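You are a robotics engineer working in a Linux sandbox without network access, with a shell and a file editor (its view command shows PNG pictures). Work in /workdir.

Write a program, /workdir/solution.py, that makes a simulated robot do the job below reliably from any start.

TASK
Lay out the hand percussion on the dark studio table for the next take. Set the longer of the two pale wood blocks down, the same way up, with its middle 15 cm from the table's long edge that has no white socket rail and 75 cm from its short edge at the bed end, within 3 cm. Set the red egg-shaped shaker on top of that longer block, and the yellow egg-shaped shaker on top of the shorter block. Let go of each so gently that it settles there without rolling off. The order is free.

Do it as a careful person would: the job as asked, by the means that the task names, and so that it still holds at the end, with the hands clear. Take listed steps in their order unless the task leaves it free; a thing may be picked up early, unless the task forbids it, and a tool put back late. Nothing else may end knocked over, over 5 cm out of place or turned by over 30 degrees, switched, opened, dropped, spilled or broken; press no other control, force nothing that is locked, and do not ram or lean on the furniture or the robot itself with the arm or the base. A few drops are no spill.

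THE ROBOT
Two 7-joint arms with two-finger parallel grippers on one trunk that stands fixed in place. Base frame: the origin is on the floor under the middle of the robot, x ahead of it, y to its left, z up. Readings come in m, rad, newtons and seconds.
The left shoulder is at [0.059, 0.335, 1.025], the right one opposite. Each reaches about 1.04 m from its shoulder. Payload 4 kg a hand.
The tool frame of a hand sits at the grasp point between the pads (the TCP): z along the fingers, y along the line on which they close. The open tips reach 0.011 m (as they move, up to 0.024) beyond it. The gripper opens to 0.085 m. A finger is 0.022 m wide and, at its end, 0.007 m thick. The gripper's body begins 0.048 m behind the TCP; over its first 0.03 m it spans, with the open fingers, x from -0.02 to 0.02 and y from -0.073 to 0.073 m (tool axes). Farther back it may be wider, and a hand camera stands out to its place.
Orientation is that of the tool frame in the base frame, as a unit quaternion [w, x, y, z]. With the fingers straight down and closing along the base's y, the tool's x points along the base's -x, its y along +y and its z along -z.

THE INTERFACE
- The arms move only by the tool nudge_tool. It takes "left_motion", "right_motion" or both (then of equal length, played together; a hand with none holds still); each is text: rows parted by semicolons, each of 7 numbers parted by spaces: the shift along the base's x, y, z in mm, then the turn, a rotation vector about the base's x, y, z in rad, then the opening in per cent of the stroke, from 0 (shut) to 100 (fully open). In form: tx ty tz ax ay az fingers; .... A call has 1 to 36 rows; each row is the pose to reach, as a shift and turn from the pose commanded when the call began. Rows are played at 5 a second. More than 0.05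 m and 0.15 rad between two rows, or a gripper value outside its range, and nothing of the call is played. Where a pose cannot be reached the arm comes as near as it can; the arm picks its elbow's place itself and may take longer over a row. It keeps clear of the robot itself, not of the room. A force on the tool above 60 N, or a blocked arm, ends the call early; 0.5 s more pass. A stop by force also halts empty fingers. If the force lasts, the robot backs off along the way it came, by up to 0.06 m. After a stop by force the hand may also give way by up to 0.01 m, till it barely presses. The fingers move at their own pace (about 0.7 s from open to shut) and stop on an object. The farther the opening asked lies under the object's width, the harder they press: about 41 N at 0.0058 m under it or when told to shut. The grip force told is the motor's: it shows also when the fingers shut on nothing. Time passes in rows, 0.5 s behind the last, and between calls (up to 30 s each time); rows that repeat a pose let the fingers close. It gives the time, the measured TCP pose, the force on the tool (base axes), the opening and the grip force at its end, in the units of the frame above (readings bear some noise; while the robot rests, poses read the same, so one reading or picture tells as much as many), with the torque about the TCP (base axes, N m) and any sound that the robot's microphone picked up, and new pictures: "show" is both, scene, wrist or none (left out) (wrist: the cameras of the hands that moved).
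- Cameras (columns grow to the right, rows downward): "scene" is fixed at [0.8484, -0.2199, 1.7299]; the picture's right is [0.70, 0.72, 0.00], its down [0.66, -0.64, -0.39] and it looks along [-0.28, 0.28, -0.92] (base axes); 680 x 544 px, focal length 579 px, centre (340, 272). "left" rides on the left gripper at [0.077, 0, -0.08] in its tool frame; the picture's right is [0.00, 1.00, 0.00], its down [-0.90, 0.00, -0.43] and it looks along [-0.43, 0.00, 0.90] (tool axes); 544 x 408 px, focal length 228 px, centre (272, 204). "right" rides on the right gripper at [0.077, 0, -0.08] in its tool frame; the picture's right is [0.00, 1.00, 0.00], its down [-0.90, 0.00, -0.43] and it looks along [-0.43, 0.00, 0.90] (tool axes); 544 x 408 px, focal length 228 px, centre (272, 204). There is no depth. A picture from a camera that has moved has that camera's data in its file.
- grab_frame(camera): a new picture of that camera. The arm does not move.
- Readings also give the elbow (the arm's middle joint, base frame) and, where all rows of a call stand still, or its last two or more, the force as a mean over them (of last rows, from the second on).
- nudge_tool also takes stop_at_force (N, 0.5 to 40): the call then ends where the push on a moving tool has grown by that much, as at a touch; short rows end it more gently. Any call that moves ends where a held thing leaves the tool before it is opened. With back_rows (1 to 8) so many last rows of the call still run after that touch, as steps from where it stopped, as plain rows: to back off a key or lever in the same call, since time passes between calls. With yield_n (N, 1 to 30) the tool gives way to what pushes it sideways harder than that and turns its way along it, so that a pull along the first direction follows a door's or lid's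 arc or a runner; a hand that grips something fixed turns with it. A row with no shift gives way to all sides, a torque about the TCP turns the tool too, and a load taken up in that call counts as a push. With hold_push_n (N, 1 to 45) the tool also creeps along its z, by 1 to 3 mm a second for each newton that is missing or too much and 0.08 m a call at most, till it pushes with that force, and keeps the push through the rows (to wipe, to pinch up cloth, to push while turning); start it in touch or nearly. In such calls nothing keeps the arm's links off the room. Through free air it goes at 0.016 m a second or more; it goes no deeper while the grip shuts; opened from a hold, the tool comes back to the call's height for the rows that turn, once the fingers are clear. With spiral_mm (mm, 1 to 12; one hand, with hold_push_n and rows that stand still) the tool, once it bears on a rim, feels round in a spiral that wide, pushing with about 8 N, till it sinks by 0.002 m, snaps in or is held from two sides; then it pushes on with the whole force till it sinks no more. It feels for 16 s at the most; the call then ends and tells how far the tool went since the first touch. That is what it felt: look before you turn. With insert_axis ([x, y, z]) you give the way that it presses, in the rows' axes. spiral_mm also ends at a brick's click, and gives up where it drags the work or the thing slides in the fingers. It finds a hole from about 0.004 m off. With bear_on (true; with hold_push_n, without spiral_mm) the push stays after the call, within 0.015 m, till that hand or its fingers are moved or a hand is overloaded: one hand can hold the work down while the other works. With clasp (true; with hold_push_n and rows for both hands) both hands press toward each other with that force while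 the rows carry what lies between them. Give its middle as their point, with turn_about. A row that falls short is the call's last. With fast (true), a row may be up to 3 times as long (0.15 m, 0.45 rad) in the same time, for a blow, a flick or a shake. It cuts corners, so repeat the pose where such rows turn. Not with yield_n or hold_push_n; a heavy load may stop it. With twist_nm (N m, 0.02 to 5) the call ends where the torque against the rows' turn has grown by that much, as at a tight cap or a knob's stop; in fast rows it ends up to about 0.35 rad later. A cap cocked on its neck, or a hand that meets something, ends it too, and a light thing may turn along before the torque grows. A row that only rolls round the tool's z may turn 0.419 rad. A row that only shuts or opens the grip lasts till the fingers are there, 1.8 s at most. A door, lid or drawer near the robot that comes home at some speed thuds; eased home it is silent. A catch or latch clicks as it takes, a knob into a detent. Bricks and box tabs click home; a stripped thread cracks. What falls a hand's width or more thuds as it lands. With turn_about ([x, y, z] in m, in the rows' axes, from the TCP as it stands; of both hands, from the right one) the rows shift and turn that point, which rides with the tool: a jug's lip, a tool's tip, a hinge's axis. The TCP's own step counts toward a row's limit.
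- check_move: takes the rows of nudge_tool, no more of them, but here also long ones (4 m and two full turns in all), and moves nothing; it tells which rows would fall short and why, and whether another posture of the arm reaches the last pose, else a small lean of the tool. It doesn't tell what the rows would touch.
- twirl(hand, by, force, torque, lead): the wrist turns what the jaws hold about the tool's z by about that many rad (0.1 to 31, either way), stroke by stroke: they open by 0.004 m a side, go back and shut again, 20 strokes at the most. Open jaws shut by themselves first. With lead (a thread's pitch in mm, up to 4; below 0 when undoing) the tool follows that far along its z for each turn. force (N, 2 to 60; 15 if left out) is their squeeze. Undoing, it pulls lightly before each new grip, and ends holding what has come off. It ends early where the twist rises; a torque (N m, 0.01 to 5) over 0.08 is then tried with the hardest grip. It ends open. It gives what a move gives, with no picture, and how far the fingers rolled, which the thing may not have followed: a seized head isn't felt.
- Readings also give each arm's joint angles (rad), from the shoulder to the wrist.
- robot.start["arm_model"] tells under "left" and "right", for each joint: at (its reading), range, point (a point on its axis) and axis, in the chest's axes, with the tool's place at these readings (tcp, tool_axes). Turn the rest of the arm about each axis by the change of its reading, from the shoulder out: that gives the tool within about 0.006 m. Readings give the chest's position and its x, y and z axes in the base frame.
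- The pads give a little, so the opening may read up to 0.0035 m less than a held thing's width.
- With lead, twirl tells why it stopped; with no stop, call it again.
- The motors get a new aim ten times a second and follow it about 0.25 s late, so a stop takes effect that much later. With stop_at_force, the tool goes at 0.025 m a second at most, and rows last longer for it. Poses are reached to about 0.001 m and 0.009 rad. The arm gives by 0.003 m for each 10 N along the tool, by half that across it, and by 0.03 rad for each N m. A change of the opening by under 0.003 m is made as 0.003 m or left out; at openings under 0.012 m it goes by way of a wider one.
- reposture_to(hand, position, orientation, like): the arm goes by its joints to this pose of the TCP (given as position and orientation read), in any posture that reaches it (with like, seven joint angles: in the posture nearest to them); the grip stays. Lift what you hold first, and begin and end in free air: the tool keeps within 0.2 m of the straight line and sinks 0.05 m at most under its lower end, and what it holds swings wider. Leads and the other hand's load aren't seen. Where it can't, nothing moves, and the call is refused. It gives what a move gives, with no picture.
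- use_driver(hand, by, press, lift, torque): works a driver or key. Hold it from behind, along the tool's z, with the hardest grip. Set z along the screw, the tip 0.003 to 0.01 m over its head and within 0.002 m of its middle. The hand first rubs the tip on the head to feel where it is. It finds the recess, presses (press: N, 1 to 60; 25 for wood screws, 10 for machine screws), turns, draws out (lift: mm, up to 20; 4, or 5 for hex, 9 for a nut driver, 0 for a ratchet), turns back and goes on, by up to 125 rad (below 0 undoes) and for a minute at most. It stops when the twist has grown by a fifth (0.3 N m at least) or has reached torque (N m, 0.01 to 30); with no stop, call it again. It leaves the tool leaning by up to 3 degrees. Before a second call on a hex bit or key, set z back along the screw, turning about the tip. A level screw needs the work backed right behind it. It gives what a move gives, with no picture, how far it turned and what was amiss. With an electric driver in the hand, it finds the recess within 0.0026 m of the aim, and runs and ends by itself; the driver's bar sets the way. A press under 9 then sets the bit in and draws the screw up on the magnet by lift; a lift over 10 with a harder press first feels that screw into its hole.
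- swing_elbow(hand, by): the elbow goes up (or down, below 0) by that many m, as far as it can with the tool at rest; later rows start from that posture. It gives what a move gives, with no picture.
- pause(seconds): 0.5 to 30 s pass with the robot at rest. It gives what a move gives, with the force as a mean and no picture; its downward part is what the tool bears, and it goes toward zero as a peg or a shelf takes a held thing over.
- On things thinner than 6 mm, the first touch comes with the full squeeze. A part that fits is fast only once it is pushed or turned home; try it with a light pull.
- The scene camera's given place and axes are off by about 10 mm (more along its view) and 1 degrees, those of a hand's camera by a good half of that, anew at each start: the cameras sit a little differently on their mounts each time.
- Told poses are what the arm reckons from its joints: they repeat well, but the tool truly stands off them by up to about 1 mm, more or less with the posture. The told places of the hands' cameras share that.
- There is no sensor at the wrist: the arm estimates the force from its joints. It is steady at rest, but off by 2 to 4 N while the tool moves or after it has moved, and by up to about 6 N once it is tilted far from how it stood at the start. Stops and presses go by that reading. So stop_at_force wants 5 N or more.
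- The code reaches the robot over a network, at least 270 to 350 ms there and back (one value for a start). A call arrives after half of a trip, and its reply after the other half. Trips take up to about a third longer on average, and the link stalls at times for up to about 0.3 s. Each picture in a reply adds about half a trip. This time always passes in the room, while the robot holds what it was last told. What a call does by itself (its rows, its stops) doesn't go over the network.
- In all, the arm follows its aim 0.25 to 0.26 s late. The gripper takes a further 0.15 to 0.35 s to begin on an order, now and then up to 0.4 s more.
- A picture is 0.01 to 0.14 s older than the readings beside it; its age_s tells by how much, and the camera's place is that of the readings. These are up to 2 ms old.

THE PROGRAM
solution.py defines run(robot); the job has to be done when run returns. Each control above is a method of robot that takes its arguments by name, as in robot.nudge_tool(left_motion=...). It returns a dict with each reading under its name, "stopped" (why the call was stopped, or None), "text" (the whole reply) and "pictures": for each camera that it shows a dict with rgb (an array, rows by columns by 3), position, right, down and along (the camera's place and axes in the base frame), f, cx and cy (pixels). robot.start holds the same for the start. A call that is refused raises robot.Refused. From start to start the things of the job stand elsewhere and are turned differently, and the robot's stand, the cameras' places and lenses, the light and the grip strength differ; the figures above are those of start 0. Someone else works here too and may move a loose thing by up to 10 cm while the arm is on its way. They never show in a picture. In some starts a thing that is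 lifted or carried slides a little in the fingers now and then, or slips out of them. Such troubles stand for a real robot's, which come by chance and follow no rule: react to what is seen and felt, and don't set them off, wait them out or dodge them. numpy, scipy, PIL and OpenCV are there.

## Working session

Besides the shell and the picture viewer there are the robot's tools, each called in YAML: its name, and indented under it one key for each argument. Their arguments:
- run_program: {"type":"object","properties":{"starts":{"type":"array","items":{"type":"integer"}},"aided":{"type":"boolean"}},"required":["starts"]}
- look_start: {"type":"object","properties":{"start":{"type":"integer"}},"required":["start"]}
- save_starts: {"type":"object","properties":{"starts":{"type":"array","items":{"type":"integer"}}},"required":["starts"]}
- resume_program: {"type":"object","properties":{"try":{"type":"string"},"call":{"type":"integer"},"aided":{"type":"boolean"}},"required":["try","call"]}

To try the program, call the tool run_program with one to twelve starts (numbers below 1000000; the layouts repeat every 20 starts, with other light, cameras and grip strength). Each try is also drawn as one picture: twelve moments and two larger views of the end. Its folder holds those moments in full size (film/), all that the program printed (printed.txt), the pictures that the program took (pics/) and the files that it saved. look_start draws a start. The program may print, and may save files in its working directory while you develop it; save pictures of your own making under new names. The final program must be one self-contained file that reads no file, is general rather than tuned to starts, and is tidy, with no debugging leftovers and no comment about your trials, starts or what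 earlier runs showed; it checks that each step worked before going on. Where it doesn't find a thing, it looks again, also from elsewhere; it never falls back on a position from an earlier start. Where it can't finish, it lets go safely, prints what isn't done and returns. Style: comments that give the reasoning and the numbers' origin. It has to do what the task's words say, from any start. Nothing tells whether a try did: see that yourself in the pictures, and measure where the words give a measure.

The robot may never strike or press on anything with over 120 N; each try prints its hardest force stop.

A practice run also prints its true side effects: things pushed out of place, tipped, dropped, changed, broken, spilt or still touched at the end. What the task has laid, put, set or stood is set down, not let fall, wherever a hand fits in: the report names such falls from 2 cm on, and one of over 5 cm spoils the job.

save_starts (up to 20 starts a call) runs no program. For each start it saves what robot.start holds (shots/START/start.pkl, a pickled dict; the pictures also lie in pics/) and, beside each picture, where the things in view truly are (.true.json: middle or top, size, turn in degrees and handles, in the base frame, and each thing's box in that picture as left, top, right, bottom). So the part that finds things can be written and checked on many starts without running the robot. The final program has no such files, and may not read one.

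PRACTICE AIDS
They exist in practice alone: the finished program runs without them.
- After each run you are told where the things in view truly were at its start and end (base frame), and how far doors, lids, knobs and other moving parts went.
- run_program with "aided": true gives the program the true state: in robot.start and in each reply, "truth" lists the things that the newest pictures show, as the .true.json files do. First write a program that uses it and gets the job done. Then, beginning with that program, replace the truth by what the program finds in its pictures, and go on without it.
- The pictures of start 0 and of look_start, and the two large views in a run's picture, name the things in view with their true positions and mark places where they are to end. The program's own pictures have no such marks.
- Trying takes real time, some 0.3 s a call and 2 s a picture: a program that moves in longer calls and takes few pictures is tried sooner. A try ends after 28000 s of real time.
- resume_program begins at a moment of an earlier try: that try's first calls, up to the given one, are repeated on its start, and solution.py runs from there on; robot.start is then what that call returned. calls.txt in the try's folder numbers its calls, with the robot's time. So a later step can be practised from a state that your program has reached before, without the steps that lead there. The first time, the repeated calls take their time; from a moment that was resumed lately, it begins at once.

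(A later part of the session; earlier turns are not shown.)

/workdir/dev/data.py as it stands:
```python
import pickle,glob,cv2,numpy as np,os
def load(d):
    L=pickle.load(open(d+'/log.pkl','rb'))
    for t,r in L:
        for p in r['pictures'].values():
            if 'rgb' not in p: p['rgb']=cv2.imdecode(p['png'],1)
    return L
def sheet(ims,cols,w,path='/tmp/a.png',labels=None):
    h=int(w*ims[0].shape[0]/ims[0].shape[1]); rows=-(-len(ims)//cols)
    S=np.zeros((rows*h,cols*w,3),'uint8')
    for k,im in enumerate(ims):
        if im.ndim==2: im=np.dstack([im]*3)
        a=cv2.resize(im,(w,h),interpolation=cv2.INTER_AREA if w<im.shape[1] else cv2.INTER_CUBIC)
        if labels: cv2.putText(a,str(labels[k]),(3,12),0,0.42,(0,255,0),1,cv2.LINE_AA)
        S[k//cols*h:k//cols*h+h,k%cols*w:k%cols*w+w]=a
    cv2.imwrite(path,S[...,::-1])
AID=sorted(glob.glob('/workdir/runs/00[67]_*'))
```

run_program:
  starts: [200,204,205,207,210,211,212,214,216,218,223,233]

```text
start 200: the program ran to its end; ended at 158 s after 59 calls; force stops 0; side effects: none; picture: runs/014_start200/film.png
truly, at the start (base frame, m): wood block middle [0.697, -0.288, 0.746], turned 20.0 degrees; studio table front top [0.73, 0.01, 0.725], turned 0.0 degrees; egg shaker middle [0.692, -0.166, 0.752], turned -46.0 degrees; egg shaker middle [0.853, 0.191, 0.752], turned 40.0 degrees; wood block middle [0.73, 0.411, 0.746], turned 25.0 degrees; egg shaker middle [0.67, 0.13, 0.752], turned 0.0 degrees
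truly, at the end (base frame, m): wood block middle [0.749, 0.023, 0.746], turned 20.0 degrees; studio table front top [0.73, 0.01, 0.725], turned 0.0 degrees; egg shaker middle [0.751, 0.021, 0.795], turned -46.0 degrees; egg shaker middle [0.73, 0.412, 0.795], turned 40.0 degrees; wood block middle [0.73, 0.411, 0.746], turned 25.0 degrees; egg shaker middle [0.67, 0.13, 0.752], turned 0.0 degrees; rechargeable battery middle [0.897, -0.429, 0.735], turned -90.0 degrees; cassette middle [0.915, 0.39, 0.731], turned -86.0 degrees; rechargeable battery middle [0.925, -0.429, 0.735], turned -90.0 degrees; purple instrument cable plug middle [0.941, -0.335, 0.731], turned -91.0 degrees; purple instrument cable plug middle [0.941, -0.265, 0.731], turned 91.0 degrees; drum machine step eight button middle [0.923, 0.512, 0.768], slid to -0.0 (shut 0.0, open 0.003); red patch cable plug middle [0.929, 0.236, 0.729], turned -91.0 degrees; parts tray middle [0.925, -0.46, 0.734], turned -90.0 degrees; green patch cable plug middle [0.929, -0.187, 0.729], turned -91.0 degrees; drum machine step seven button middle [0.923, 0.54, 0.768], slid to -0.0 (shut 0.0, open 0.003)
truly, parts that move: drum machine step eight button slides from 0 (shut) to 3 (open) mm: -0 at the start, -0 to -0 on the way, -0 at the end; drum machine step seven button slides from 0 (shut) to 3 (open) mm: -0 at the start, -0 to -0 on the way, -0 at the end; drum machine step six button slides from 0 (shut) to 3 (open) mm: -0 at the start, -0 to -0 on the way, -0 at the end; drum machine fill button slides from 0 (shut) to 3 (open) mm: -0 at the start, -0 to -0 on the way, -0 at the end; drum machine step five button slides from 0 (shut) to 3 (open) mm: -0 at the start, -0 to -0 on the way, -0 at the end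; drum machine step one button slides from 0 (shut) to 3 (open) mm: -0 at the start, -0 to -0 on the way, -0 at the end; drum machine step two button slides from 0 (shut) to 3 (open) mm: -0 at the start, -0 to -0 on the way, -0 at the end; drum machine step three button slides from 0 (shut) to 3 (open) mm: -0 at the start, -0 to -0 on the way, -0 at the end
done: the yellow egg is on the short block
done: the long block is at its place
done: the red egg is on the long block
t 158.0 calls 60 cpu 9

start 204: the program ran to its end; ended at 228 s after 91 calls; force stops 0; side effects: none; picture: runs/014_start204/film.png
truly, at the start (base frame, m): wood block middle [0.629, -0.284, 0.746], turned 20.0 degrees; studio table front top [0.68, 0.06, 0.725], turned 0.0 degrees; egg shaker middle [0.68, -0.134, 0.752], turned -138.0 degrees; egg shaker middle [0.782, 0.227, 0.752], turned 176.0 degrees; wood block middle [0.729, 0.338, 0.746], turned -82.0 degrees; egg shaker middle [0.62, 0.18, 0.752], turned 0.0 degrees; green patch cable plug middle [0.879, -0.137, 0.729], turned -91.0 degrees; purple instrument cable plug middle [0.891, -0.215, 0.731], turned 91.0 degrees; green patch cable plug middle [0.879, -0.093, 0.729], turned -92.0 degrees
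truly, at the end (base frame, m): wood block middle [0.7, 0.068, 0.746], turned 20.0 degrees; studio table front top [0.68, 0.06, 0.725], turned 0.0 degrees; egg shaker middle [0.7, 0.068, 0.786], turned -161.0 degrees; egg shaker middle [0.729, 0.338, 0.795], turned 175.0 degrees; wood block middle [0.729, 0.338, 0.746], turned -82.0 degrees; egg shaker middle [0.62, 0.18, 0.752], turned 0.0 degrees; rechargeable battery middle [0.847, -0.379, 0.735], turned -90.0 degrees; rechargeable battery middle [0.875, -0.379, 0.735], turned -90.0 degrees; red patch cable plug middle [0.879, 0.286, 0.729], turned -91.0 degrees; cassette middle [0.865, 0.44, 0.731], turned -86.0 degrees; parts tray middle [0.875, -0.41, 0.734], turned -90.0 degrees; purple instrument cable plug middle [0.891, -0.285, 0.731], turned -91.0 degrees; nine volt battery middle [0.875, -0.445, 0.737], turned 0.0 degrees; red patch cable plug middle [0.879, 0.234, 0.729], turned 90.0 degrees; alkaline battery middle [0.903, -0.379, 0.735], turned -90.0 degrees; purple instrument cable plug middle [0.891, -0.215, 0.731], turned 91.0 degrees
truly, parts that move: drum machine step eight button slides from 0 (shut) to 3 (open) mm: -0 at the start, -0 to -0 on the way, -0 at the end; drum machine step seven button slides from 0 (shut) to 3 (open) mm: -0 at the start, -0 to -0 on the way, -0 at the end; drum machine fill button slides from 0 (shut) to 3 (open) mm: -0 at the start, -0 to -0 on the way, -0 at the end; drum machine clear button slides from 0 (shut) to 3 (open) mm: -0 at the start, -0 to -0 on the way, -0 at the end; drum machine play button slides from 0 (shut) to 3 (open) mm: -0 at the start, -0 to -0 on the way, -0 at the end; drum machine step three button slides from 0 (shut) to 3 (open) mm: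 -0 at the start, -0 to -0 on the way, -0 at the end; drum machine step four button slides from 0 (shut) to 3 (open) mm: -0 at the start, -0 to -0 on the way, -0 at the end; drum machine step two button slides from 0 (shut) to 3 (open) mm: -0 at the start, -0 to -0 on the way, -0 at the end
   STOP 115.5 ['transfer', 'put_back', 'carry'] stopped in row 3 (right hand): the force on the tool changed by as much as was asked; the commanded pose now lies on the row's line, as far along as the tool got
something is under the long block
   STOP 139.2 ['transfer', 'bring', 'carry'] stopped in row 4 (right hand): the held thing left the tool; the commanded pose is now the measured one
the long block is not in the fingers
done: the yellow egg is on the short block
done: the long block is at its place
done: the red egg is on the long block
t 228.2 calls 92 cpu 13

start 205: the program ran to its end; ended at 194 s after 76 calls; force stops 0; side effects: none; picture: runs/014_start205/film.png
truly, at the start (base frame, m): wood block middle [0.761, -0.389, 0.746], turned 20.0 degrees; studio table front top [0.78, 0.01, 0.725], turned 0.0 degrees; egg shaker middle [0.898, -0.141, 0.752], turned -70.0 degrees; egg shaker middle [0.671, 0.222, 0.752], turned 47.0 degrees; wood block middle [0.836, 0.224, 0.746], turned 70.0 degrees; egg shaker middle [0.72, 0.13, 0.752], turned 0.0 degrees
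truly, at the end (base frame, m): wood block middle [0.801, 0.018, 0.746], turned 20.0 degrees; studio table front top [0.78, 0.01, 0.725], turned 0.0 degrees; egg shaker middle [0.8, 0.018, 0.795], turned -70.0 degrees; egg shaker middle [0.836, 0.225, 0.795], turned 45.0 degrees; wood block middle [0.836, 0.224, 0.746], turned 70.0 degrees; egg shaker middle [0.72, 0.13, 0.752], turned 0.0 degrees; rechargeable battery middle [0.947, -0.429, 0.735], turned -90.0 degrees; cassette middle [0.965, 0.39, 0.731], turned -86.0 degrees; rechargeable battery middle [0.975, -0.429, 0.735], turned -90.0 degrees; purple instrument cable plug middle [0.991, -0.335, 0.731], turned -91.0 degrees
truly, parts that move: drum machine step eight button slides from 0 (shut) to 3 (open) mm: -0 at the start, -0 to -0 on the way, -0 at the end; drum machine step one button slides from 0 (shut) to 3 (open) mm: -0 at the start, -0 to -0 on the way, -0 at the end; drum machine step two button slides from 0 (shut) to 3 (open) mm: -0 at the start, -0 to -0 on the way, -0 at the end; drum machine step three button slides from 0 (shut) to 3 (open) mm: -0 at the start, -0 to -0 on the way, -0 at the end; drum machine step four button slides from 0 (shut) to 3 (open) mm: -0 at the start, -0 to -0 on the way, -0 at the end; drum machine step five button slides from 0 (shut) to 3 (open) mm: -0 at the start, -0 to -0 on the way, -0 at the end; drum machine step six button slides from 0 (shut) to 3 (open) mm: -0 at the start, -0 to -0 on the way, -0 at the end; drum machine step seven button slides from 0 (shut) to 3 (open) mm: -0 at the start, -0 to -0 on the way, -0 at the end
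the long block has moved
the long block has moved
   STOP 104.3 ['transfer', 'bring', 'carry'] stopped in row 5 (right hand): the held thing left the tool; the commanded pose is now the measured one
the long block is not in the fingers
done: the yellow egg is on the short block
done: the long block is at its place
done: the red egg is on the long block
t 193.7 calls 77 cpu 12

start 207: the program ran to its end; ended at 163 s after 58 calls; force stops 0; side effects: none; picture: runs/014_start207/film.png
truly, at the start (base frame, m): wood block middle [0.717, -0.397, 0.746], turned 20.0 degrees; studio table front top [0.78, 0.01, 0.725], turned 0.0 degrees; egg shaker middle [0.743, -0.277, 0.752], turned 136.0 degrees; egg shaker middle [0.805, 0.202, 0.752], turned -179.0 degrees; wood block middle [0.715, 0.28, 0.746], turned 108.0 degrees; egg shaker middle [0.72, 0.13, 0.752], turned 0.0 degrees
truly, at the end (base frame, m): wood block middle [0.8, 0.02, 0.746], turned 20.0 degrees; studio table front top [0.78, 0.01, 0.725], turned 0.0 degrees; egg shaker middle [0.801, 0.022, 0.795], turned 174.0 degrees; egg shaker middle [0.716, 0.278, 0.795], turned -178.0 degrees; wood block middle [0.715, 0.28, 0.746], turned 108.0 degrees; egg shaker middle [0.72, 0.13, 0.752], turned 0.0 degrees; rechargeable battery middle [0.947, -0.429, 0.735], turned -90.0 degrees; rechargeable battery middle [0.975, -0.429, 0.735], turned -90.0 degrees; purple instrument cable plug middle [0.991, -0.335, 0.731], turned -91.0 degrees
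truly, parts that move: drum machine step one button slides from 0 (shut) to 3 (open) mm: -0 at the start, -0 to -0 on the way, -0 at the end; drum machine step two button slides from 0 (shut) to 3 (open) mm: -0 at the start, -0 to -0 on the way, -0 at the end; drum machine step three button slides from 0 (shut) to 3 (open) mm: -0 at the start, -0 to -0 on the way, -0 at the end; drum machine step four button slides from 0 (shut) to 3 (open) mm: -0 at the start, -0 to -0 on the way, -0 at the end; drum machine step five button slides from 0 (shut) to 3 (open) mm: -0 at the start, -0 to -0 on the way, -0 at the end; drum machine step six button slides from 0 (shut) to 3 (open) mm: -0 at the start, -0 to -0 on the way, -0 at the end; drum machine step seven button slides from 0 (shut) to 3 (open) mm: -0 at the start, -0 to -0 on the way, -0 at the end; drum machine step eight button slides from 0 (shut) to 3 (open) mm: -0 at the start, -0 to -0 on the way, -0 at the end
done: the yellow egg is on the short block
done: the long block is at its place
done: the red egg is on the long block
t 163.1 calls 59 cpu 9

start 210: the program ran to its end; ended at 182 s after 67 calls; force stops 0; side effects: none; picture: runs/014_start210/film.png
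truly, at the start (base frame, m): wood block middle [0.838, -0.22, 0.746], turned 20.0 degrees; studio table front top [0.78, -0.04, 0.725], turned 0.0 degrees; egg shaker middle [0.672, -0.208, 0.752], turned -28.0 degrees; egg shaker middle [0.825, 0.156, 0.752], turned 109.0 degrees; wood block middle [0.829, 0.484, 0.746], turned 91.0 degrees; egg shaker middle [0.72, 0.08, 0.752], turned 0.0 degrees
truly, at the end (base frame, m): wood block middle [0.802, -0.029, 0.746], turned 20.0 degrees; studio table front top [0.78, -0.04, 0.725], turned 0.0 degrees; egg shaker middle [0.803, -0.027, 0.795], turned 1.0 degrees; egg shaker middle [0.828, 0.484, 0.795], turned 104.0 degrees; wood block middle [0.829, 0.484, 0.746], turned 91.0 degrees; egg shaker middle [0.72, 0.08, 0.752], turned 0.0 degrees; cassette middle [0.965, 0.34, 0.731], turned -86.0 degrees; drum machine step eight button middle [0.973, 0.462, 0.768], slid to -0.0 (shut 0.0, open 0.003); rechargeable battery middle [0.947, -0.479, 0.735], turned -90.0 degrees; drum machine step seven button middle [0.973, 0.49, 0.768], slid to -0.0 (shut 0.0, open 0.003); purple instrument cable plug middle [0.991, -0.315, 0.731], turned 91.0 degrees
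truly, parts that move: drum machine step eight button slides from 0 (shut) to 3 (open) mm: -0 at the start, -0 to -0 on the way, -0 at the end; drum machine step seven button slides from 0 (shut) to 3 (open) mm: -0 at the start, -0 to -0 on the way, -0 at the end; drum machine step six button slides from 0 (shut) to 3 (open) mm: -0 at the start, -0 to -0 on the way, -0 at the end; drum machine step five button slides from 0 (shut) to 3 (open) mm: -0 at the start, -0 to -0 on the way, -0 at the end; drum machine fill button slides from 0 (shut) to 3 (open) mm: -0 at the start, -0 to -0 on the way, -0 at the end; drum machine step one button slides from 0 (shut) to 3 (open) mm: -0 at the start, -0 to -0 on the way, -0 at the end; drum machine step two button slides from 0 (shut) to 3 (open) mm: -0 at the start, -0 to -0 on the way, -0 at the end; drum machine step three button slides from 0 (shut) to 3 (open) mm: -0 at the start, -0 to -0 on the way, -0 at the end
the long block is not where it was
done: the yellow egg is on the short block
done: the long block is at its place
done: the red egg is on the long block
t 182.3 calls 68 cpu 13

start 211: the program ran to its end; ended at 151 s after 58 calls; force stops 0; side effects: none; picture: runs/014_start211/film.png
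truly, at the start (base frame, m): wood block middle [0.757, -0.275, 0.746], turned 20.0 degrees; studio table front top [0.73, 0.01, 0.725], turned 0.0 degrees; egg shaker middle [0.724, -0.164, 0.752], turned 45.0 degrees; egg shaker middle [0.742, 0.218, 0.752], turned -116.0 degrees; wood block middle [0.784, 0.392, 0.746], turned -88.0 degrees; egg shaker middle [0.67, 0.13, 0.752], turned 0.0 degrees
truly, at the end (base frame, m): wood block middle [0.749, 0.018, 0.746], turned 20.0 degrees; studio table front top [0.73, 0.01, 0.725], turned 0.0 degrees; egg shaker middle [0.75, 0.02, 0.795], turned 44.0 degrees; egg shaker middle [0.783, 0.391, 0.795], turned -118.0 degrees; wood block middle [0.784, 0.392, 0.746], turned -87.0 degrees; egg shaker middle [0.67, 0.13, 0.752], turned 0.0 degrees; rechargeable battery middle [0.897, -0.429, 0.735], turned -90.0 degrees; cassette middle [0.915, 0.39, 0.731], turned -86.0 degrees; rechargeable battery middle [0.925, -0.429, 0.735], turned -90.0 degrees; purple instrument cable plug middle [0.941, -0.335, 0.731], turned -91.0 degrees; red patch cable plug middle [0.929, 0.236, 0.729], turned -91.0 degrees; purple instrument cable plug middle [0.941, -0.265, 0.731], turned 91.0 degrees; parts tray middle [0.925, -0.46, 0.734], turned -90.0 degrees; nine volt battery middle [0.925, -0.495, 0.737], turned 0.0 degrees; green patch cable plug middle [0.929, -0.187, 0.729], turned -91.0 degrees; alkaline battery middle [0.953, -0.429, 0.735], turned -90.0 degrees
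truly, parts that move: drum machine step eight button slides from 0 (shut) to 3 (open) mm: -0 at the start, -0 to -0 on the way, -0 at the end; drum machine step seven button slides from 0 (shut) to 3 (open) mm: -0 at the start, -0 to -0 on the way, -0 at the end; drum machine step one button slides from 0 (shut) to 3 (open) mm: -0 at the start, -0 to -0 on the way, -0 at the end; drum machine step two button slides from 0 (shut) to 3 (open) mm: -0 at the start, -0 to -0 on the way, -0 at the end; drum machine step three button slides from 0 (shut) to 3 (open) mm: -0 at the start, -0 to -0 on the way, -0 at the end; drum machine step four button slides from 0 (shut) to 3 (open) mm: -0 at the start, -0 to -0 on the way, -0 at the end; drum machine step five button slides from 0 (shut) to 3 (open) mm: -0 at the start, -0 to -0 on the way, -0 at the end; drum machine step six button slides from 0 (shut) to 3 (open) mm: -0 at the start, -0 to -0 on the way, -0 at the end
done: the yellow egg is on the short block
done: the long block is at its place
done: the red egg is on the long block
t 151.3 calls 59 cpu 8

start 212: the program ran to its end; ended at 170 s after 59 calls; force stops 0; side effects: none; picture: runs/014_start212/film.png
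truly, at the start (base frame, m): wood block middle [0.711, -0.239, 0.746], turned 20.0 degrees; studio table front top [0.68, 0.06, 0.725], turned 0.0 degrees; egg shaker middle [0.681, -0.068, 0.752], turned 152.0 degrees; egg shaker middle [0.647, 0.405, 0.752], turned -164.0 degrees; wood block middle [0.753, 0.48, 0.746], turned 109.0 degrees; egg shaker middle [0.62, 0.18, 0.752], turned 0.0 degrees
truly, at the end (base frame, m): wood block middle [0.702, 0.069, 0.746], turned 20.0 degrees; studio table front top [0.68, 0.06, 0.725], turned 0.0 degrees; egg shaker middle [0.702, 0.074, 0.795], turned 155.0 degrees; egg shaker middle [0.753, 0.48, 0.795], turned -164.0 degrees; wood block middle [0.753, 0.48, 0.746], turned 109.0 degrees; egg shaker middle [0.62, 0.18, 0.752], turned 0.0 degrees; rechargeable battery middle [0.847, -0.379, 0.735], turned -90.0 degrees; rechargeable battery middle [0.875, -0.379, 0.735], turned -90.0 degrees; red patch cable plug middle [0.879, 0.286, 0.729], turned -91.0 degrees; parts tray middle [0.875, -0.41, 0.734], turned -90.0 degrees; cassette middle [0.865, 0.44, 0.731], turned -86.0 degrees; nine volt battery middle [0.875, -0.445, 0.737], turned 0.0 degrees; purple instrument cable plug middle [0.891, -0.285, 0.731], turned -91.0 degrees; red patch cable plug middle [0.879, 0.234, 0.729], turned 90.0 degrees; alkaline battery middle [0.903, -0.379, 0.735], turned -90.0 degrees; purple instrument cable plug middle [0.891, -0.215, 0.731], turned 91.0 degrees
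truly, parts that move: drum machine step eight button slides from 0 (shut) to 3 (open) mm: -0 at the start, -0 to -0 on the way, -0 at the end; drum machine step seven button slides from 0 (shut) to 3 (open) mm: -0 at the start, -0 to -0 on the way, -0 at the end; drum machine step six button slides from 0 (shut) to 3 (open) mm: -0 at the start, -0 to -0 on the way, -0 at the end; drum machine fill button slides from 0 (shut) to 3 (open) mm: -0 at the start, -0 to -0 on the way, -0 at the end; drum machine step five button slides from 0 (shut) to 3 (open) mm: -0 at the start, -0 to -0 on the way, -0 at the end; drum machine step four button slides from 0 (shut) to 3 (open) mm: -0 at the start, -0 to -0 on the way, -0 at the end; drum machine step three button slides from 0 (shut) to 3 (open) mm: -0 at the start, -0 to -0 on the way, -0 at the end; drum machine step two button slides from 0 (shut) to 3 (open) mm: -0 at the start, -0 to -0 on the way, -0 at the end
done: the yellow egg is on the short block
done: the long block is at its place
done: the red egg is on the long block
t 169.8 calls 60 cpu 9

start 214: the program ran to its end; ended at 153 s after 59 calls; force stops 0; side effects: none; picture: runs/014_start214/film.png
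truly, at the start (base frame, m): wood block middle [0.685, -0.372, 0.746], turned 20.0 degrees; studio table front top [0.68, 0.01, 0.725], turned 0.0 degrees; egg shaker middle [0.571, -0.199, 0.752], turned -41.0 degrees; egg shaker middle [0.698, 0.373, 0.752], turned 93.0 degrees; wood block middle [0.66, 0.235, 0.746], turned 32.0 degrees; egg shaker middle [0.62, 0.13, 0.752], turned 0.0 degrees
truly, at the end (base frame, m): wood block middle [0.701, 0.021, 0.746], turned 20.0 degrees; studio table front top [0.68, 0.01, 0.725], turned 0.0 degrees; egg shaker middle [0.7, 0.02, 0.795], turned -31.0 degrees; egg shaker middle [0.66, 0.236, 0.795], turned 93.0 degrees; wood block middle [0.66, 0.235, 0.746], turned 32.0 degrees; egg shaker middle [0.62, 0.13, 0.752], turned 0.0 degrees; rechargeable battery middle [0.847, -0.429, 0.735], turned -90.0 degrees; cassette middle [0.865, 0.39, 0.731], turned -86.0 degrees; purple instrument cable plug middle [0.891, -0.335, 0.731], turned -91.0 degrees; rechargeable battery middle [0.875, -0.429, 0.735], turned -90.0 degrees; purple instrument cable plug middle [0.891, -0.265, 0.731], turned 91.0 degrees; red patch cable plug middle [0.879, 0.236, 0.729], turned -91.0 degrees; parts tray middle [0.875, -0.46, 0.734], turned -90.0 degrees; alkaline battery middle [0.903, -0.429, 0.735], turned -90.0 degrees; nine volt battery middle [0.875, -0.495, 0.737], turned 0.0 degrees; green patch cable plug middle [0.879, -0.187, 0.729], turned -91.0 degrees
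truly, parts that move: drum machine step eight button slides from 0 (shut) to 3 (open) mm: -0 at the start, -0 to -0 on the way, -0 at the end; drum machine step seven button slides from 0 (shut) to 3 (open) mm: -0 at the start, -0 to -0 on the way, -0 at the end; practice pad power button slides from 0 (shut) to 3 (open) mm: -0 at the start, -0 to -0 on the way, -0 at the end; drum machine step six button slides from 0 (shut) to 3 (open) mm: -0 at the start, -0 to -0 on the way, -0 at the end; drum machine fill button slides from 0 (shut) to 3 (open) mm: -0 at the start, -0 to -0 on the way, -0 at the end; drum machine step five button slides from 0 (shut) to 3 (open) mm: -0 at the start, -0 to -0 on the way, -0 at the end; drum machine step four button slides from 0 (shut) to 3 (open) mm: -0 at the start, -0 to -0 on the way, -0 at the end; drum machine step three button slides from 0 (shut) to 3 (open) mm: -0 at the start, -0 to -0 on the way, -0 at the end
done: the yellow egg is on the short block
done: the long block is at its place
done: the red egg is on the long block
t 152.4 calls 60 cpu 13

start 216: the program ran to its end; ended at 588 s after 216 calls; force stops 0; side effects: egg shaker  on the floor; picture: runs/014_start216/film.png
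truly, at the start (base frame, m): wood block middle [0.637, -0.301, 0.746], turned 20.0 degrees; studio table front top [0.68, 0.01, 0.725], turned 0.0 degrees; egg shaker middle [0.657, -0.187, 0.752], turned -55.0 degrees; egg shaker middle [0.772, 0.408, 0.752], turned -146.0 degrees; wood block middle [0.646, 0.418, 0.746], turned 53.0 degrees; egg shaker middle [0.62, 0.13, 0.752], turned 0.0 degrees
truly, at the end (base frame, m): wood block middle [0.702, 0.022, 0.746], turned 19.0 degrees; studio table front top [0.68, 0.01, 0.725], turned 0.0 degrees; egg shaker middle [0.647, 0.42, 0.795], turned -147.0 degrees; wood block middle [0.646, 0.418, 0.746], turned 53.0 degrees; egg shaker middle [0.62, 0.13, 0.752], turned 0.0 degrees; rechargeable battery middle [0.847, -0.429, 0.735], turned -90.0 degrees; cassette middle [0.865, 0.39, 0.731], turned -86.0 degrees; purple instrument cable plug middle [0.891, -0.335, 0.731], turned -91.0 degrees; rechargeable battery middle [0.875, -0.429, 0.735], turned -90.0 degrees; purple instrument cable plug middle [0.891, -0.265, 0.731], turned 91.0 degrees; drum machine step eight button middle [0.873, 0.512, 0.768], slid to -0.0 (shut 0.0, open 0.003); red patch cable plug middle [0.879, 0.236, 0.729], turned -91.0 degrees; parts tray middle [0.875, -0.46, 0.734], turned -90.0 degrees; alkaline battery middle [0.903, -0.429, 0.735], turned -90.0 degrees; nine volt battery middle [0.875, -0.495, 0.737], turned 0.0 degrees; drum machine step seven button middle [0.873, 0.54, 0.768], slid to -0.0 (shut 0.0, open 0.003)
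truly, parts that move: drum machine step eight button slides from 0 (shut) to 3 (open) mm: -0 at the start, -0 to -0 on the way, -0 at the end; drum machine step seven button slides from 0 (shut) to 3 (open) mm: -0 at the start, -0 to -0 on the way, -0 at the end; drum machine step six button slides from 0 (shut) to 3 (open) mm: -0 at the start, -0 to -0 on the way, -0 at the end; drum machine fill button slides from 0 (shut) to 3 (open) mm: -0 at the start, -0 to -0 on the way, -0 at the end; drum machine clear button slides from 0 (shut) to 3 (open) mm: -0 at the start, -0 to -0 on the way, -0 at the end; drum machine step five button slides from 0 (shut) to 3 (open) mm: -0 at the start, -0 to -0 on the way, -0 at the end; drum machine step four button slides from 0 (shut) to 3 (open) mm: -0 at the start, -0 to -0 on the way, -0 at the end; drum machine play button slides from 0 (shut) to 3 (open) mm: -0 at the start, -0 to -0 on the way, -0 at the end
   STOP 88.2 ['transfer', 'bring', 'carry'] stopped in row 5 (right hand): the held thing left the tool; the commanded pose is now the measured one
the long block is not in the fingers
the red egg is not where it was
the red egg is nowhere to be seen
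the red egg is nowhere to be seen
the red egg is nowhere to be seen
the red egg is nowhere to be seen
the red egg is nowhere to be seen
the red egg is nowhere to be seen
the red egg is nowhere to be seen
the red egg is nowhere to be seen
the red egg is nowhere to be seen
the red egg is nowhere to be seen
done: the yellow egg is on the short block
done: the long block is at its place
NOT DONE: the red egg is not on the long block
t 587.6 calls 217 cpu 29

start 218: the program ran to its end; ended at 155 s after 58 calls; force stops 0; side effects: none; picture: runs/014_start218/film.png
truly, at the start (base frame, m): wood block middle [0.769, -0.469, 0.746], turned 20.0 degrees; studio table front top [0.78, -0.04, 0.725], turned 0.0 degrees; egg shaker middle [0.77, -0.293, 0.752], turned 119.0 degrees; egg shaker middle [0.816, 0.173, 0.752], turned 7.0 degrees; wood block middle [0.79, 0.25, 0.746], turned 0.0 degrees; egg shaker middle [0.72, 0.08, 0.752], turned 0.0 degrees
truly, at the end (base frame, m): wood block middle [0.8, -0.03, 0.746], turned 20.0 degrees; studio table front top [0.78, -0.04, 0.725], turned 0.0 degrees; egg shaker middle [0.801, -0.031, 0.795], turned 127.0 degrees; egg shaker middle [0.791, 0.25, 0.795], turned 11.0 degrees; wood block middle [0.79, 0.25, 0.746], turned 0.0 degrees; egg shaker middle [0.72, 0.08, 0.752], turned 0.0 degrees; cassette middle [0.965, 0.34, 0.731], turned -86.0 degrees; drum machine step eight button middle [0.973, 0.462, 0.768], slid to -0.0 (shut 0.0, open 0.003); rechargeable battery middle [0.947, -0.479, 0.735], turned -90.0 degrees; purple instrument cable plug middle [0.991, -0.315, 0.731], turned 91.0 degrees
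truly, parts that move: drum machine step eight button slides from 0 (shut) to 3 (open) mm: -0 at the start, -0 to -0 on the way, -0 at the end; drum machine step seven button slides from 0 (shut) to 3 (open) mm: -0 at the start, -0 to -0 on the way, -0 at the end; drum machine fill button slides from 0 (shut) to 3 (open) mm: -0 at the start, -0 to -0 on the way, -0 at the end; drum machine step one button slides from 0 (shut) to 3 (open) mm: -0 at the start, -0 to -0 on the way, -0 at the end; drum machine step two button slides from 0 (shut) to 3 (open) mm: -0 at the start, -0 to -0 on the way, -0 at the end; drum machine step three button slides from 0 (shut) to 3 (open) mm: -0 at the start, -0 to -0 on the way, -0 at the end; drum machine step four button slides from 0 (shut) to 3 (open) mm: -0 at the start, -0 to -0 on the way, -0 at the end; drum machine step five button slides from 0 (shut) to 3 (open) mm: -0 at the start, -0 to -0 on the way, -0 at the end
done: the yellow egg is on the short block
done: the long block is at its place
done: the red egg is on the long block
t 155.3 calls 59 cpu 12

start 223: the program ran to its end; ended at 156 s after 59 calls; force stops 0; side effects: none; picture: runs/014_start223/film.png
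truly, at the start (base frame, m): wood block middle [0.762, -0.239, 0.746], turned 20.0 degrees; studio table front top [0.78, 0.01, 0.725], turned 0.0 degrees; egg shaker middle [0.705, -0.129, 0.752], turned 160.0 degrees; egg shaker middle [0.888, 0.145, 0.752], turned -84.0 degrees; wood block middle [0.862, 0.385, 0.746], turned -110.0 degrees; egg shaker middle [0.72, 0.13, 0.752], turned 0.0 degrees
truly, at the end (base frame, m): wood block middle [0.801, 0.018, 0.746], turned 20.0 degrees; studio table front top [0.78, 0.01, 0.725], turned 0.0 degrees; egg shaker middle [0.8, 0.018, 0.795], turned 173.0 degrees; egg shaker middle [0.862, 0.385, 0.795], turned -84.0 degrees; wood block middle [0.862, 0.385, 0.746], turned -110.0 degrees; egg shaker middle [0.72, 0.13, 0.752], turned 0.0 degrees; rechargeable battery middle [0.947, -0.429, 0.735], turned -90.0 degrees; cassette middle [0.965, 0.39, 0.731], turned -86.0 degrees; rechargeable battery middle [0.975, -0.429, 0.735], turned -90.0 degrees; purple instrument cable plug middle [0.991, -0.335, 0.731], turned -91.0 degrees
truly, parts that move: drum machine step eight button slides from 0 (shut) to 3 (open) mm: -0 at the start, -0 to -0 on the way, -0 at the end; drum machine step seven button slides from 0 (shut) to 3 (open) mm: -0 at the start, -0 to -0 on the way, -0 at the end; drum machine step six button slides from 0 (shut) to 3 (open) mm: -0 at the start, -0 to -0 on the way, -0 at the end; drum machine fill button slides from 0 (shut) to 3 (open) mm: -0 at the start, -0 to -0 on the way, -0 at the end; drum machine step five button slides from 0 (shut) to 3 (open) mm: -0 at the start, -0 to -0 on the way, -0 at the end; drum machine step one button slides from 0 (shut) to 3 (open) mm: -0 at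 the start, -0 to -0 on the way, -0 at the end; drum machine step two button slides from 0 (shut) to 3 (open) mm: -0 at the start, -0 to -0 on the way, -0 at the end; drum machine step three button slides from 0 (shut) to 3 (open) mm: -0 at the start, -0 to -0 on the way, -0 at the end
done: the yellow egg is on the short block
done: the long block is at its place
done: the red egg is on the long block
t 155.7 calls 60 cpu 8

start 233: the program ran to its end; ended at 154 s after 58 calls; force stops 0; side effects: none; picture: runs/014_start233/film.png
truly, at the start (base frame, m): wood block middle [0.733, -0.065, 0.746], turned 20.0 degrees; studio table front top [0.78, 0.06, 0.725], turned 0.0 degrees; egg shaker middle [0.865, -0.148, 0.752], turned 146.0 degrees; egg shaker middle [0.669, 0.083, 0.752], turned -15.0 degrees; wood block middle [0.807, 0.456, 0.746], turned -108.0 degrees; egg shaker middle [0.72, 0.18, 0.752], turned 0.0 degrees
truly, at the end (base frame, m): wood block middle [0.797, 0.067, 0.746], turned 20.0 degrees; studio table front top [0.78, 0.06, 0.725], turned 0.0 degrees; egg shaker middle [0.798, 0.068, 0.795], turned 146.0 degrees; egg shaker middle [0.808, 0.456, 0.795], turned -16.0 degrees; wood block middle [0.807, 0.456, 0.746], turned -108.0 degrees; egg shaker middle [0.72, 0.18, 0.752], turned 0.0 degrees; rechargeable battery middle [0.947, -0.379, 0.735], turned -90.0 degrees; rechargeable battery middle [0.975, -0.379, 0.735], turned -90.0 degrees; red patch cable plug middle [0.979, 0.286, 0.729], turned -91.0 degrees; cassette middle [0.965, 0.44, 0.731], turned -86.0 degrees; parts tray middle [0.975, -0.41, 0.734], turned -90.0 degrees; nine volt battery middle [0.975, -0.445, 0.737], turned 0.0 degrees
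truly, parts that move: drum machine step three button slides from 0 (shut) to 3 (open) mm: -0 at the start, -0 to -0 on the way, -0 at the end; drum machine step four button slides from 0 (shut) to 3 (open) mm: -0 at the start, -0 to -0 on the way, -0 at the end; drum machine step two button slides from 0 (shut) to 3 (open) mm: -0 at the start, -0 to -0 on the way, -0 at the end; drum machine step five button slides from 0 (shut) to 3 (open) mm: -0 at the start, -0 to -0 on the way, -0 at the end; drum machine step one button slides from 0 (shut) to 3 (open) mm: -0 at the start, -0 to -0 on the way, -0 at the end; drum machine step six button slides from 0 (shut) to 3 (open) mm: -0 at the start, -0 to -0 on the way, -0 at the end; drum machine step seven button slides from 0 (shut) to 3 (open) mm: -0 at the start, -0 to -0 on the way, -0 at the end; drum machine step eight button slides from 0 (shut) to 3 (open) mm: -0 at the start, -0 to -0 on the way, -0 at the end
done: the yellow egg is on the short block
done: the long block is at its place
done: the red egg is on the long block
t 153.7 calls 59 cpu 10
```

```bash
cd /workdir/dev && for s in 216 205; do echo "== $s"; python replay.py c 014_start$s 25 44 | cut -c1-190; done; echo "== 204"; python replay.py c 014_start204 25 90 | cut -c1-190
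```

```text
== 216
25 72.0 tep/transfer/approach/stand_by l rows 5 [0.6407, 0.3349, 1.0146] 0.2 25.0 F [2.0, -2.2, -0.6] 0.0685 0.0 
26 73.9 step/transfer/approach r rows 5 [0.6345, -0.3009, 0.8783] 20.2 14.8 F [-0.7, 0.7, -1.2] 0.0853 0.0 
27 75.1 step/transfer/approach r rows 1 [0.6342, -0.3014, 0.8784] 20.1 15.1 F [0.5, 0.9, -1.7] 0.0853 0.1 
28 76.7 step/transfer/approach r rows 4 [0.6336, -0.3016, 0.8144] 19.6 15.0 F [1.5, 1.8, -1.3] 0.0853 0.1 
29 80.5 step/transfer/approach r rows 14 [0.6342, -0.3014, 0.7536] 20.0 15.1 F [0.6, -0.2, -1.3] 0.0853 0.1 
30 82.1 step/transfer/fingers r rows 1 [0.6343, -0.3014, 0.7539] 20.0 15.1 F [0.6, -0.2, -1.3] 0.0645 0.0 
31 84.3 step/transfer/fingers r rows 3 [0.6344, -0.3009, 0.754] 20.0 15.2 F [1.1, 1.5, -1.7] 0.0601 34.4 
32 86.6 step/transfer/bring/carry r rows 5 [0.6346, -0.3015, 0.8238] 19.9 15.1 F [0.1, 0.1, -3.7] 0.0601 34.1 
33 88.2 step/transfer/bring/carry r rows 14 [0.6398, -0.2079, 0.8238] 19.9 15.0 F [1.3, 0.3, -0.6] 0.054 0.2 stopped in row 5 (right hand): the held thing left the tool;
34 91.3 step/transfer/withdraw/fingers r rows 5 [0.6399, -0.2075, 0.824] 20.1 15.0 F [0.5, 1.8, -0.1] 0.0848 0.1 
35 93.1 step/transfer/withdraw/rise r rows 5 [0.6397, -0.2078, 0.8846] 20.1 15.0 F [0.8, 1.2, -0.9] 0.0848 0.1 
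36 94.9 step/find r rows 5 [0.56, -0.2078, 0.8904] 0.1 25.1 F [0.4, 0.1, -1.0] 0.0848 0.0 
37 98.0 tep/transfer/approach/stand_by r rows 5 [0.6404, -0.3353, 1.0141] -0.1 24.8 F [0.4, 0.5, -0.5] 0.0848 0.0 
38 100.2 step/transfer/approach r rows 6 [0.6308, -0.2495, 0.8787] 19.0 15.1 F [-1.3, 2.0, -1.2] 0.0848 0.1 
39 101.6 step/transfer/approach r rows 1 [0.6326, -0.2487, 0.8793] 19.6 14.8 F [0.8, -0.1, -1.7] 0.0848 0.1 
40 103.2 step/transfer/approach r rows 4 [0.6322, -0.2499, 0.8138] 19.0 15.1 F [0.7, 0.3, -0.9] 0.0848 0.0 
41 106.9 step/transfer/approach r rows 13 [0.6321, -0.2483, 0.7535] 19.6 15.1 F [0.2, -0.4, 0.1] 0.0848 0.1 
42 108.7 step/transfer/fingers r rows 1 [0.632, -0.2484, 0.7534] 19.6 15.0 F [0.2, -0.4, 0.1] 0.064 0.1 
43 110.7 step/transfer/fingers r rows 3 [0.6321, -0.2488, 0.7536] 19.6 15.1 F [-0.3, 0.8, -1.0] 0.0601 27.8 
44 112.5 step/transfer/bring/carry r rows 5 [0.6321, -0.2485, 0.8239] 19.6 15.2 F [0.6, 0.2, -2.8] 0.0601 28.3 
== 205
25 73.8 tep/transfer/approach/stand_by l rows 6 [0.6396, 0.335, 1.0154] 0.2 25.2 F [-0.2, -0.9, 0.7] 0.0684 0.0 
26 75.9 step/transfer/approach r rows 6 [0.7586, -0.3917, 0.8789] 20.4 24.9 F [2.5, -0.8, 2.1] 0.0851 0.1 
27 77.2 step/transfer/approach r rows 1 [0.7581, -0.3915, 0.8795] 20.3 25.0 F [2.5, -0.9, 2.2] 0.0851 0.1 
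28 78.9 step/transfer/approach r rows 4 [0.7581, -0.39, 0.8146] 19.9 25.3 F [0.3, 1.3, 1.8] 0.0851 0.0 
29 81.8 rise r rows 5 [0.7583, -0.3909, 0.8848] 19.9 25.3 F [2.1, 0.1, 0.3] 0.0851 0.1 
30 83.8 tep/transfer/approach/stand_by r rows 5 [0.6391, -0.3328, 1.016] 0.1 25.0 F [1.5, 1.2, 3.2] 0.0851 0.1 
31 86.2 step/transfer/approach r rows 7 [0.8206, -0.3664, 0.8782] 19.9 25.0 F [2.4, -0.9, 1.5] 0.0851 0.0 
32 89.7 tep/transfer/approach/stand_by r rows 6 [0.6392, -0.3327, 1.0167] -0.2 25.1 F [0.4, 1.1, 2.5] 0.0851 0.0 
33 92.3 step/transfer/approach r rows 8 [0.8408, -0.3588, 0.8792] 20.2 25.1 F [1.5, 0.5, -0.3] 0.0851 0.1 
34 93.7 step/transfer/approach r rows 1 [0.8404, -0.3585, 0.8788] 20.2 25.0 F [1.3, 0.2, -0.9] 0.0851 0.0 
35 95.3 step/transfer/approach r rows 4 [0.8401, -0.3573, 0.8149] 19.7 24.9 F [1.6, -0.9, 1.3] 0.0851 0.0 
36 99.3 step/transfer/approach r rows 14 [0.8403, -0.3588, 0.7532] 20.2 24.8 F [3.4, 1.1, 3.1] 0.0851 0.1 
37 101.0 step/transfer/fingers r rows 1 [0.8406, -0.3583, 0.7539] 20.2 25.0 F [1.4, 1.6, 2.0] 0.0644 0.1 
38 102.5 step/transfer/fingers r rows 3 [0.8407, -0.3589, 0.754] 20.2 25.0 F [-0.1, -0.1, 2.3] 0.06 21.0 
39 104.3 step/transfer/bring/carry r rows 5 [0.8403, -0.3586, 0.8188] 20.1 25.3 F [0.7, -1.5, 1.3] 0.0547 0.0 stopped in row 5 (right hand): the held thing left the tool;
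40 107.2 step/transfer/withdraw/fingers r rows 5 [0.8406, -0.3587, 0.8191] 20.3 25.3 F [0.0, 0.7, 0.6] 0.0851 0.1 
41 109.1 step/transfer/withdraw/rise r rows 5 [0.8407, -0.359, 0.8851] 20.1 25.3 F [1.3, -3.3, 1.4] 0.0851 0.3 
42 110.7 step/find r rows 4 [0.7592, -0.3587, 0.8909] 0.1 25.3 F [2.7, -1.9, 1.0] 0.0851 0.1 
43 113.9 tep/transfer/approach/stand_by r rows 5 [0.6404, -0.3323, 1.015] 0.1 25.1 F [0.6, 0.5, 1.1] 0.0851 0.0 
44 116.4 step/transfer/approach r rows 8 [0.8385, -0.3612, 0.8781] 20.4 24.5 F [1.6, -0.4, 0.1] 0.0851 0.1 
== 204
25 73.2 tep/transfer/approach/stand_by l rows 4 [0.64, 0.3351, 1.0154] 0.0 25.0 F [0.5, -1.5, 1.9] 0.0685 0.0 
26 75.1 step/transfer/approach r rows 5 [0.6262, -0.2832, 0.8788] 20.2 15.1 F [-0.9, 0.7, -1.3] 0.0853 0.0 
27 76.4 step/transfer/approach r rows 1 [0.627, -0.2844, 0.8799] 20.0 14.9 F [0.8, 1.2, -1.9] 0.0853 0.0 
28 78.0 step/transfer/approach r rows 4 [0.6264, -0.2837, 0.8149] 20.1 15.0 F [0.4, 2.4, -1.9] 0.0853 0.1 
29 81.8 step/transfer/approach r rows 14 [0.6275, -0.2837, 0.7539] 20.1 15.0 F [0.8, -0.3, 0.3] 0.0853 0.0 
30 83.7 step/transfer/fingers r rows 1 [0.6276, -0.2837, 0.7544] 20.1 15.2 F [0.8, -0.2, 0.4] 0.0645 0.1 
31 85.5 step/transfer/fingers r rows 3 [0.6276, -0.284, 0.7547] 20.0 15.0 F [0.7, -0.5, 0.1] 0.0601 19.6 
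32 87.4 step/transfer/bring/carry r rows 5 [0.6278, -0.2835, 0.8242] 20.1 14.8 F [0.1, 0.4, -5.0] 0.0601 17.9 
33 91.4 step/transfer/bring/carry r rows 15 [0.6506, 0.0503, 0.8244] 19.9 15.2 F [0.8, 1.4, -4.2] 0.0601 18.6 
34 93.4 step/transfer/bring/carry r rows 4 [0.6978, 0.0664, 0.8239] 19.9 15.2 F [0.3, -0.1, -4.8] 0.0601 18.4 
35 96.7 step/transfer/touch_down/carry r rows 13 [0.6983, 0.068, 0.7824] 19.8 14.8 F [-1.4, 0.4, -1.7] 0.0601 18.1 stopped in row 12 (right hand): the force on the tool change
36 97.9 step/transfer/touch_down/carry r rows 2 [0.698, 0.0677, 0.7839] 19.8 14.7 F [-0.4, 0.6, -2.8] 0.0601 18.0 
37 100.2 step/transfer/touch_down/carry r rows 21 [0.6984, 0.0679, 0.7825] 20.2 14.8 F [-0.5, -0.5, -1.9] 0.0601 18.5 stopped in row 8 (right hand): the force on the tool changed
38 101.7 transfer/put_back/bring/carry r rows 3 [0.6978, 0.0672, 0.8239] 20.2 14.7 F [1.2, 0.4, -6.0] 0.0601 17.9 
39 106.0 transfer/put_back/bring/carry r rows 17 [0.5798, -0.3003, 0.8248] 19.9 14.9 F [0.5, 2.3, -4.6] 0.0601 18.5 
40 107.8 transfer/put_back/bring/carry r rows 4 [0.6271, -0.283, 0.8244] 20.2 15.3 F [0.4, 1.8, -3.7] 0.0601 18.6 
41 110.8 sfer/put_back/touch_down/carry r rows 13 [0.6275, -0.2838, 0.7872] 20.3 15.1 F [-1.0, -0.2, -3.2] 0.0601 21.2 stopped in row 11 (right hand): the force on the tool change
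42 112.0 sfer/put_back/touch_down/carry r rows 2 [0.6272, -0.284, 0.7892] 20.3 15.1 F [-0.2, 0.2, -3.5] 0.0601 20.8 
43 114.0 sfer/put_back/touch_down/carry r rows 24 [0.6278, -0.284, 0.7874] 20.3 15.1 F [0.4, 0.7, -3.7] 0.0601 21.1 stopped in row 6 (right hand): the force on the tool changed
44 115.5 step/transfer/put_back/carry r rows 21 [0.6273, -0.2839, 0.7876] 20.3 15.1 F [0.5, 1.0, -2.9] 0.0601 21.0 stopped in row 3 (right hand): the force on the tool changed
45 118.3 step/transfer/withdraw/fingers r rows 5 [0.627, -0.2839, 0.7876] 20.3 15.2 F [0.2, 1.1, -2.2] 0.0853 0.1 
46 120.6 step/transfer/withdraw/rise r rows 7 [0.6267, -0.2839, 0.8858] 20.2 14.6 F [0.9, 0.5, -3.1] 0.0853 0.2 
47 122.4 step/find r rows 5 [0.5479, -0.284, 0.8907] 0.1 25.5 F [0.2, -0.1, -1.5] 0.0853 0.0 
48 125.5 tep/transfer/approach/stand_by r rows 5 [0.64, -0.3347, 1.0155] -0.3 24.7 F [2.2, -0.4, -2.5] 0.0853 0.0 
49 127.3 step/transfer/approach r rows 5 [0.6239, -0.2842, 0.8791] 20.1 15.0 F [-0.9, -1.0, -1.7] 0.0853 0.0 
50 128.6 step/transfer/approach r rows 1 [0.6255, -0.2843, 0.879] 20.0 15.1 F [-0.8, -0.3, -1.5] 0.0853 0.1 
51 130.2 step/transfer/approach r rows 4 [0.6251, -0.2839, 0.8141] 20.0 15.1 F [2.0, -0.2, -1.3] 0.0853 0.1 
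52 133.9 step/transfer/approach r rows 13 [0.6253, -0.2839, 0.7552] 20.0 15.1 F [0.5, 1.5, -1.4] 0.0853 0.0 
53 135.7 step/transfer/fingers r rows 1 [0.6254, -0.2839, 0.7554] 20.4 15.1 F [-0.7, 1.9, -1.0] 0.064 0.0 
54 137.5 step/transfer/fingers r rows 3 [0.6255, -0.2842, 0.7556] 20.4 15.1 F [-0.9, 1.5, 0.4] 0.0601 20.5 
55 139.2 step/transfer/bring/carry r rows 4 [0.6254, -0.2846, 0.8083] 20.3 15.1 F [0.5, 0.9, -3.1] 0.0508 0.0 stopped in row 4 (right hand): the held thing left the tool;
56 142.0 step/transfer/withdraw/fingers r rows 5 [0.6255, -0.2845, 0.8086] 20.5 15.2 F [0.7, 1.0, -2.3] 0.0848 0.1 
57 144.1 step/transfer/withdraw/rise r rows 6 [0.625, -0.2845, 0.8862] 20.5 15.2 F [1.8, -0.1, -2.0] 0.0848 0.2 
58 145.9 step/find r rows 5 [0.5453, -0.2852, 0.8898] -0.1 25.0 F [-0.2, 1.9, -2.6] 0.0848 0.1 
59 148.7 tep/transfer/approach/stand_by r rows 5 [0.64, -0.3345, 1.015] 0.0 24.7 F [-0.5, 0.3, -1.6] 0.0848 0.1 
60 150.6 step/transfer/approach r rows 5 [0.6233, -0.2837, 0.8797] 20.5 15.4 F [0.6, 0.8, -2.2] 0.0848 0.0 
61 151.8 step/transfer/approach r rows 1 [0.6254, -0.2837, 0.8804] 20.4 14.8 F [0.4, 0.7, -2.0] 0.0848 0.1 
62 153.4 step/transfer/approach r rows 4 [0.6252, -0.2834, 0.8135] 20.4 14.7 F [0.6, 1.2, -0.8] 0.0848 0.0 
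63 157.0 step/transfer/approach r rows 13 [0.6251, -0.283, 0.7547] 20.5 15.2 F [0.3, 0.9, 0.0] 0.0848 0.0 
64 158.9 step/transfer/fingers r rows 1 [0.6252, -0.283, 0.7548] 20.5 15.2 F [0.4, 0.9, -0.1] 0.064 0.0 
65 160.9 step/transfer/fingers r rows 3 [0.6247, -0.283, 0.755] 20.3 15.2 F [0.0, 1.0, 0.0] 0.0601 20.3 
66 162.5 step/transfer/bring/carry r rows 4 [0.625, -0.2835, 0.8089] 20.3 15.1 F [-0.1, 0.9, -3.7] 0.0601 19.9 
67 166.6 step/transfer/bring/carry r rows 15 [0.6507, 0.0506, 0.8094] 20.2 15.5 F [1.2, 1.0, -3.4] 0.0601 20.4 
68 168.5 step/transfer/bring/carry r rows 4 [0.6982, 0.0671, 0.8096] 20.7 15.0 F [0.6, 0.7, -4.6] 0.0601 19.9 
69 171.6 step/transfer/touch_down/carry r rows 10 [0.6982, 0.0672, 0.7622] 20.3 14.6 F [0.5, 0.7, -4.4] 0.0601 20.6 
70 175.0 step/transfer/touch_down/carry r rows 20 [0.6979, 0.0673, 0.7551] 20.2 15.0 F [0.1, -0.5, -3.8] 0.0601 20.5 stopped in row 13 (right hand): the force on the tool change
71 177.0 step/transfer/withdraw/fingers r rows 5 [0.698, 0.0672, 0.7551] 20.3 15.2 F [0.0, -0.1, -2.5] 0.0853 0.1 
72 179.6 step/transfer/withdraw/rise r rows 9 [0.6977, 0.0671, 0.8849] 20.3 15.1 F [0.5, 1.7, -1.5] 0.0853 0.0 
73 181.5 step/find r rows 5 [0.6179, 0.0673, 0.8907] -0.2 25.0 F [0.7, 1.3, -1.6] 0.0853 0.0 
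74 185.5 tep/transfer/approach/stand_by r rows 11 [0.6396, -0.3349, 1.0166] 0.2 25.2 F [1.0, 0.8, -2.4] 0.0853 0.1 
75 189.3 step/transfer/approach l rows 13 [0.6582, -0.0514, 0.8794] -79.9 24.9 F [1.1, -0.5, -0.1] 0.0685 0.1 
76 190.6 step/transfer/approach l rows 1 [0.6598, -0.0511, 0.8797] -80.7 25.3 F [0.4, -2.3, -0.9] 0.0685 0.1 
77 192.2 step/transfer/approach l rows 4 [0.659, -0.0502, 0.8145] -80.9 25.0 F [-0.4, -1.2, -0.3] 0.0689 0.1 
78 195.8 step/transfer/approach l rows 13 [0.6606, -0.0508, 0.7541] -80.7 24.7 F [-0.2, -2.4, 1.4] 0.0685 0.1 
79 197.4 step/transfer/fingers l rows 1 [0.6606, -0.0509, 0.7544] -80.9 24.7 F [-0.1, -2.5, 1.3] 0.0468 0.0 
80 199.1 step/transfer/fingers l rows 3 [0.6606, -0.0509, 0.7545] -80.9 24.7 F [-0.2, -2.4, 1.3] 0.0389 20.3 
81 200.9 step/transfer/bring/carry l rows 5 [0.6603, -0.0505, 0.8145] -80.8 25.0 F [0.8, 0.4, -2.1] 0.0389 20.2 
82 203.3 step/transfer/bring/carry l rows 8 [0.6813, 0.1198, 0.8141] -70.6 24.8 F [2.0, -1.4, -0.4] 0.0389 20.0 
83 205.2 step/transfer/bring/carry l rows 4 [0.6981, 0.0729, 0.8149] -70.7 24.7 F [0.2, 1.0, -1.6] 0.0389 20.2 
84 206.4 step/transfer/touch_down/carry l rows 2 [0.6991, 0.0729, 0.8048] -71.1 25.2 F [0.7, -1.1, 1.1] 0.0389 20.2 
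85 210.2 step/transfer/touch_down/carry l rows 20 [0.6995, 0.0729, 0.7977] -71.1 25.4 F [1.0, -0.8, 1.0] 0.0389 20.1 stopped in row 15 (left hand): the force on the tool changed
86 213.6 step/transfer/withdraw/fingers l rows 5 [0.6993, 0.0733, 0.7978] -70.7 25.3 F [-1.1, -1.2, 0.3] 0.0685 0.0 
87 215.6 step/transfer/withdraw/rise l rows 6 [0.6988, 0.0724, 0.8845] -70.7 25.3 F [1.9, -0.6, 0.3] 0.0685 0.0 
88 218.6 step/find l rows 11 [0.6195, 0.0737, 0.8908] -0.0 25.0 F [0.0, -2.9, 0.8] 0.0685 0.0 
89 221.8 find l rows 8 [0.6499, 0.3378, 0.8914] -0.0 25.0 F [0.2, -2.4, 0.5] 0.0685 0.0 
90 225.5 find l rows 8 [0.6211, 0.0668, 0.89] -0.2 25.1 F [-1.8, 0.2, 2.1] 0.0685 0.1 
```

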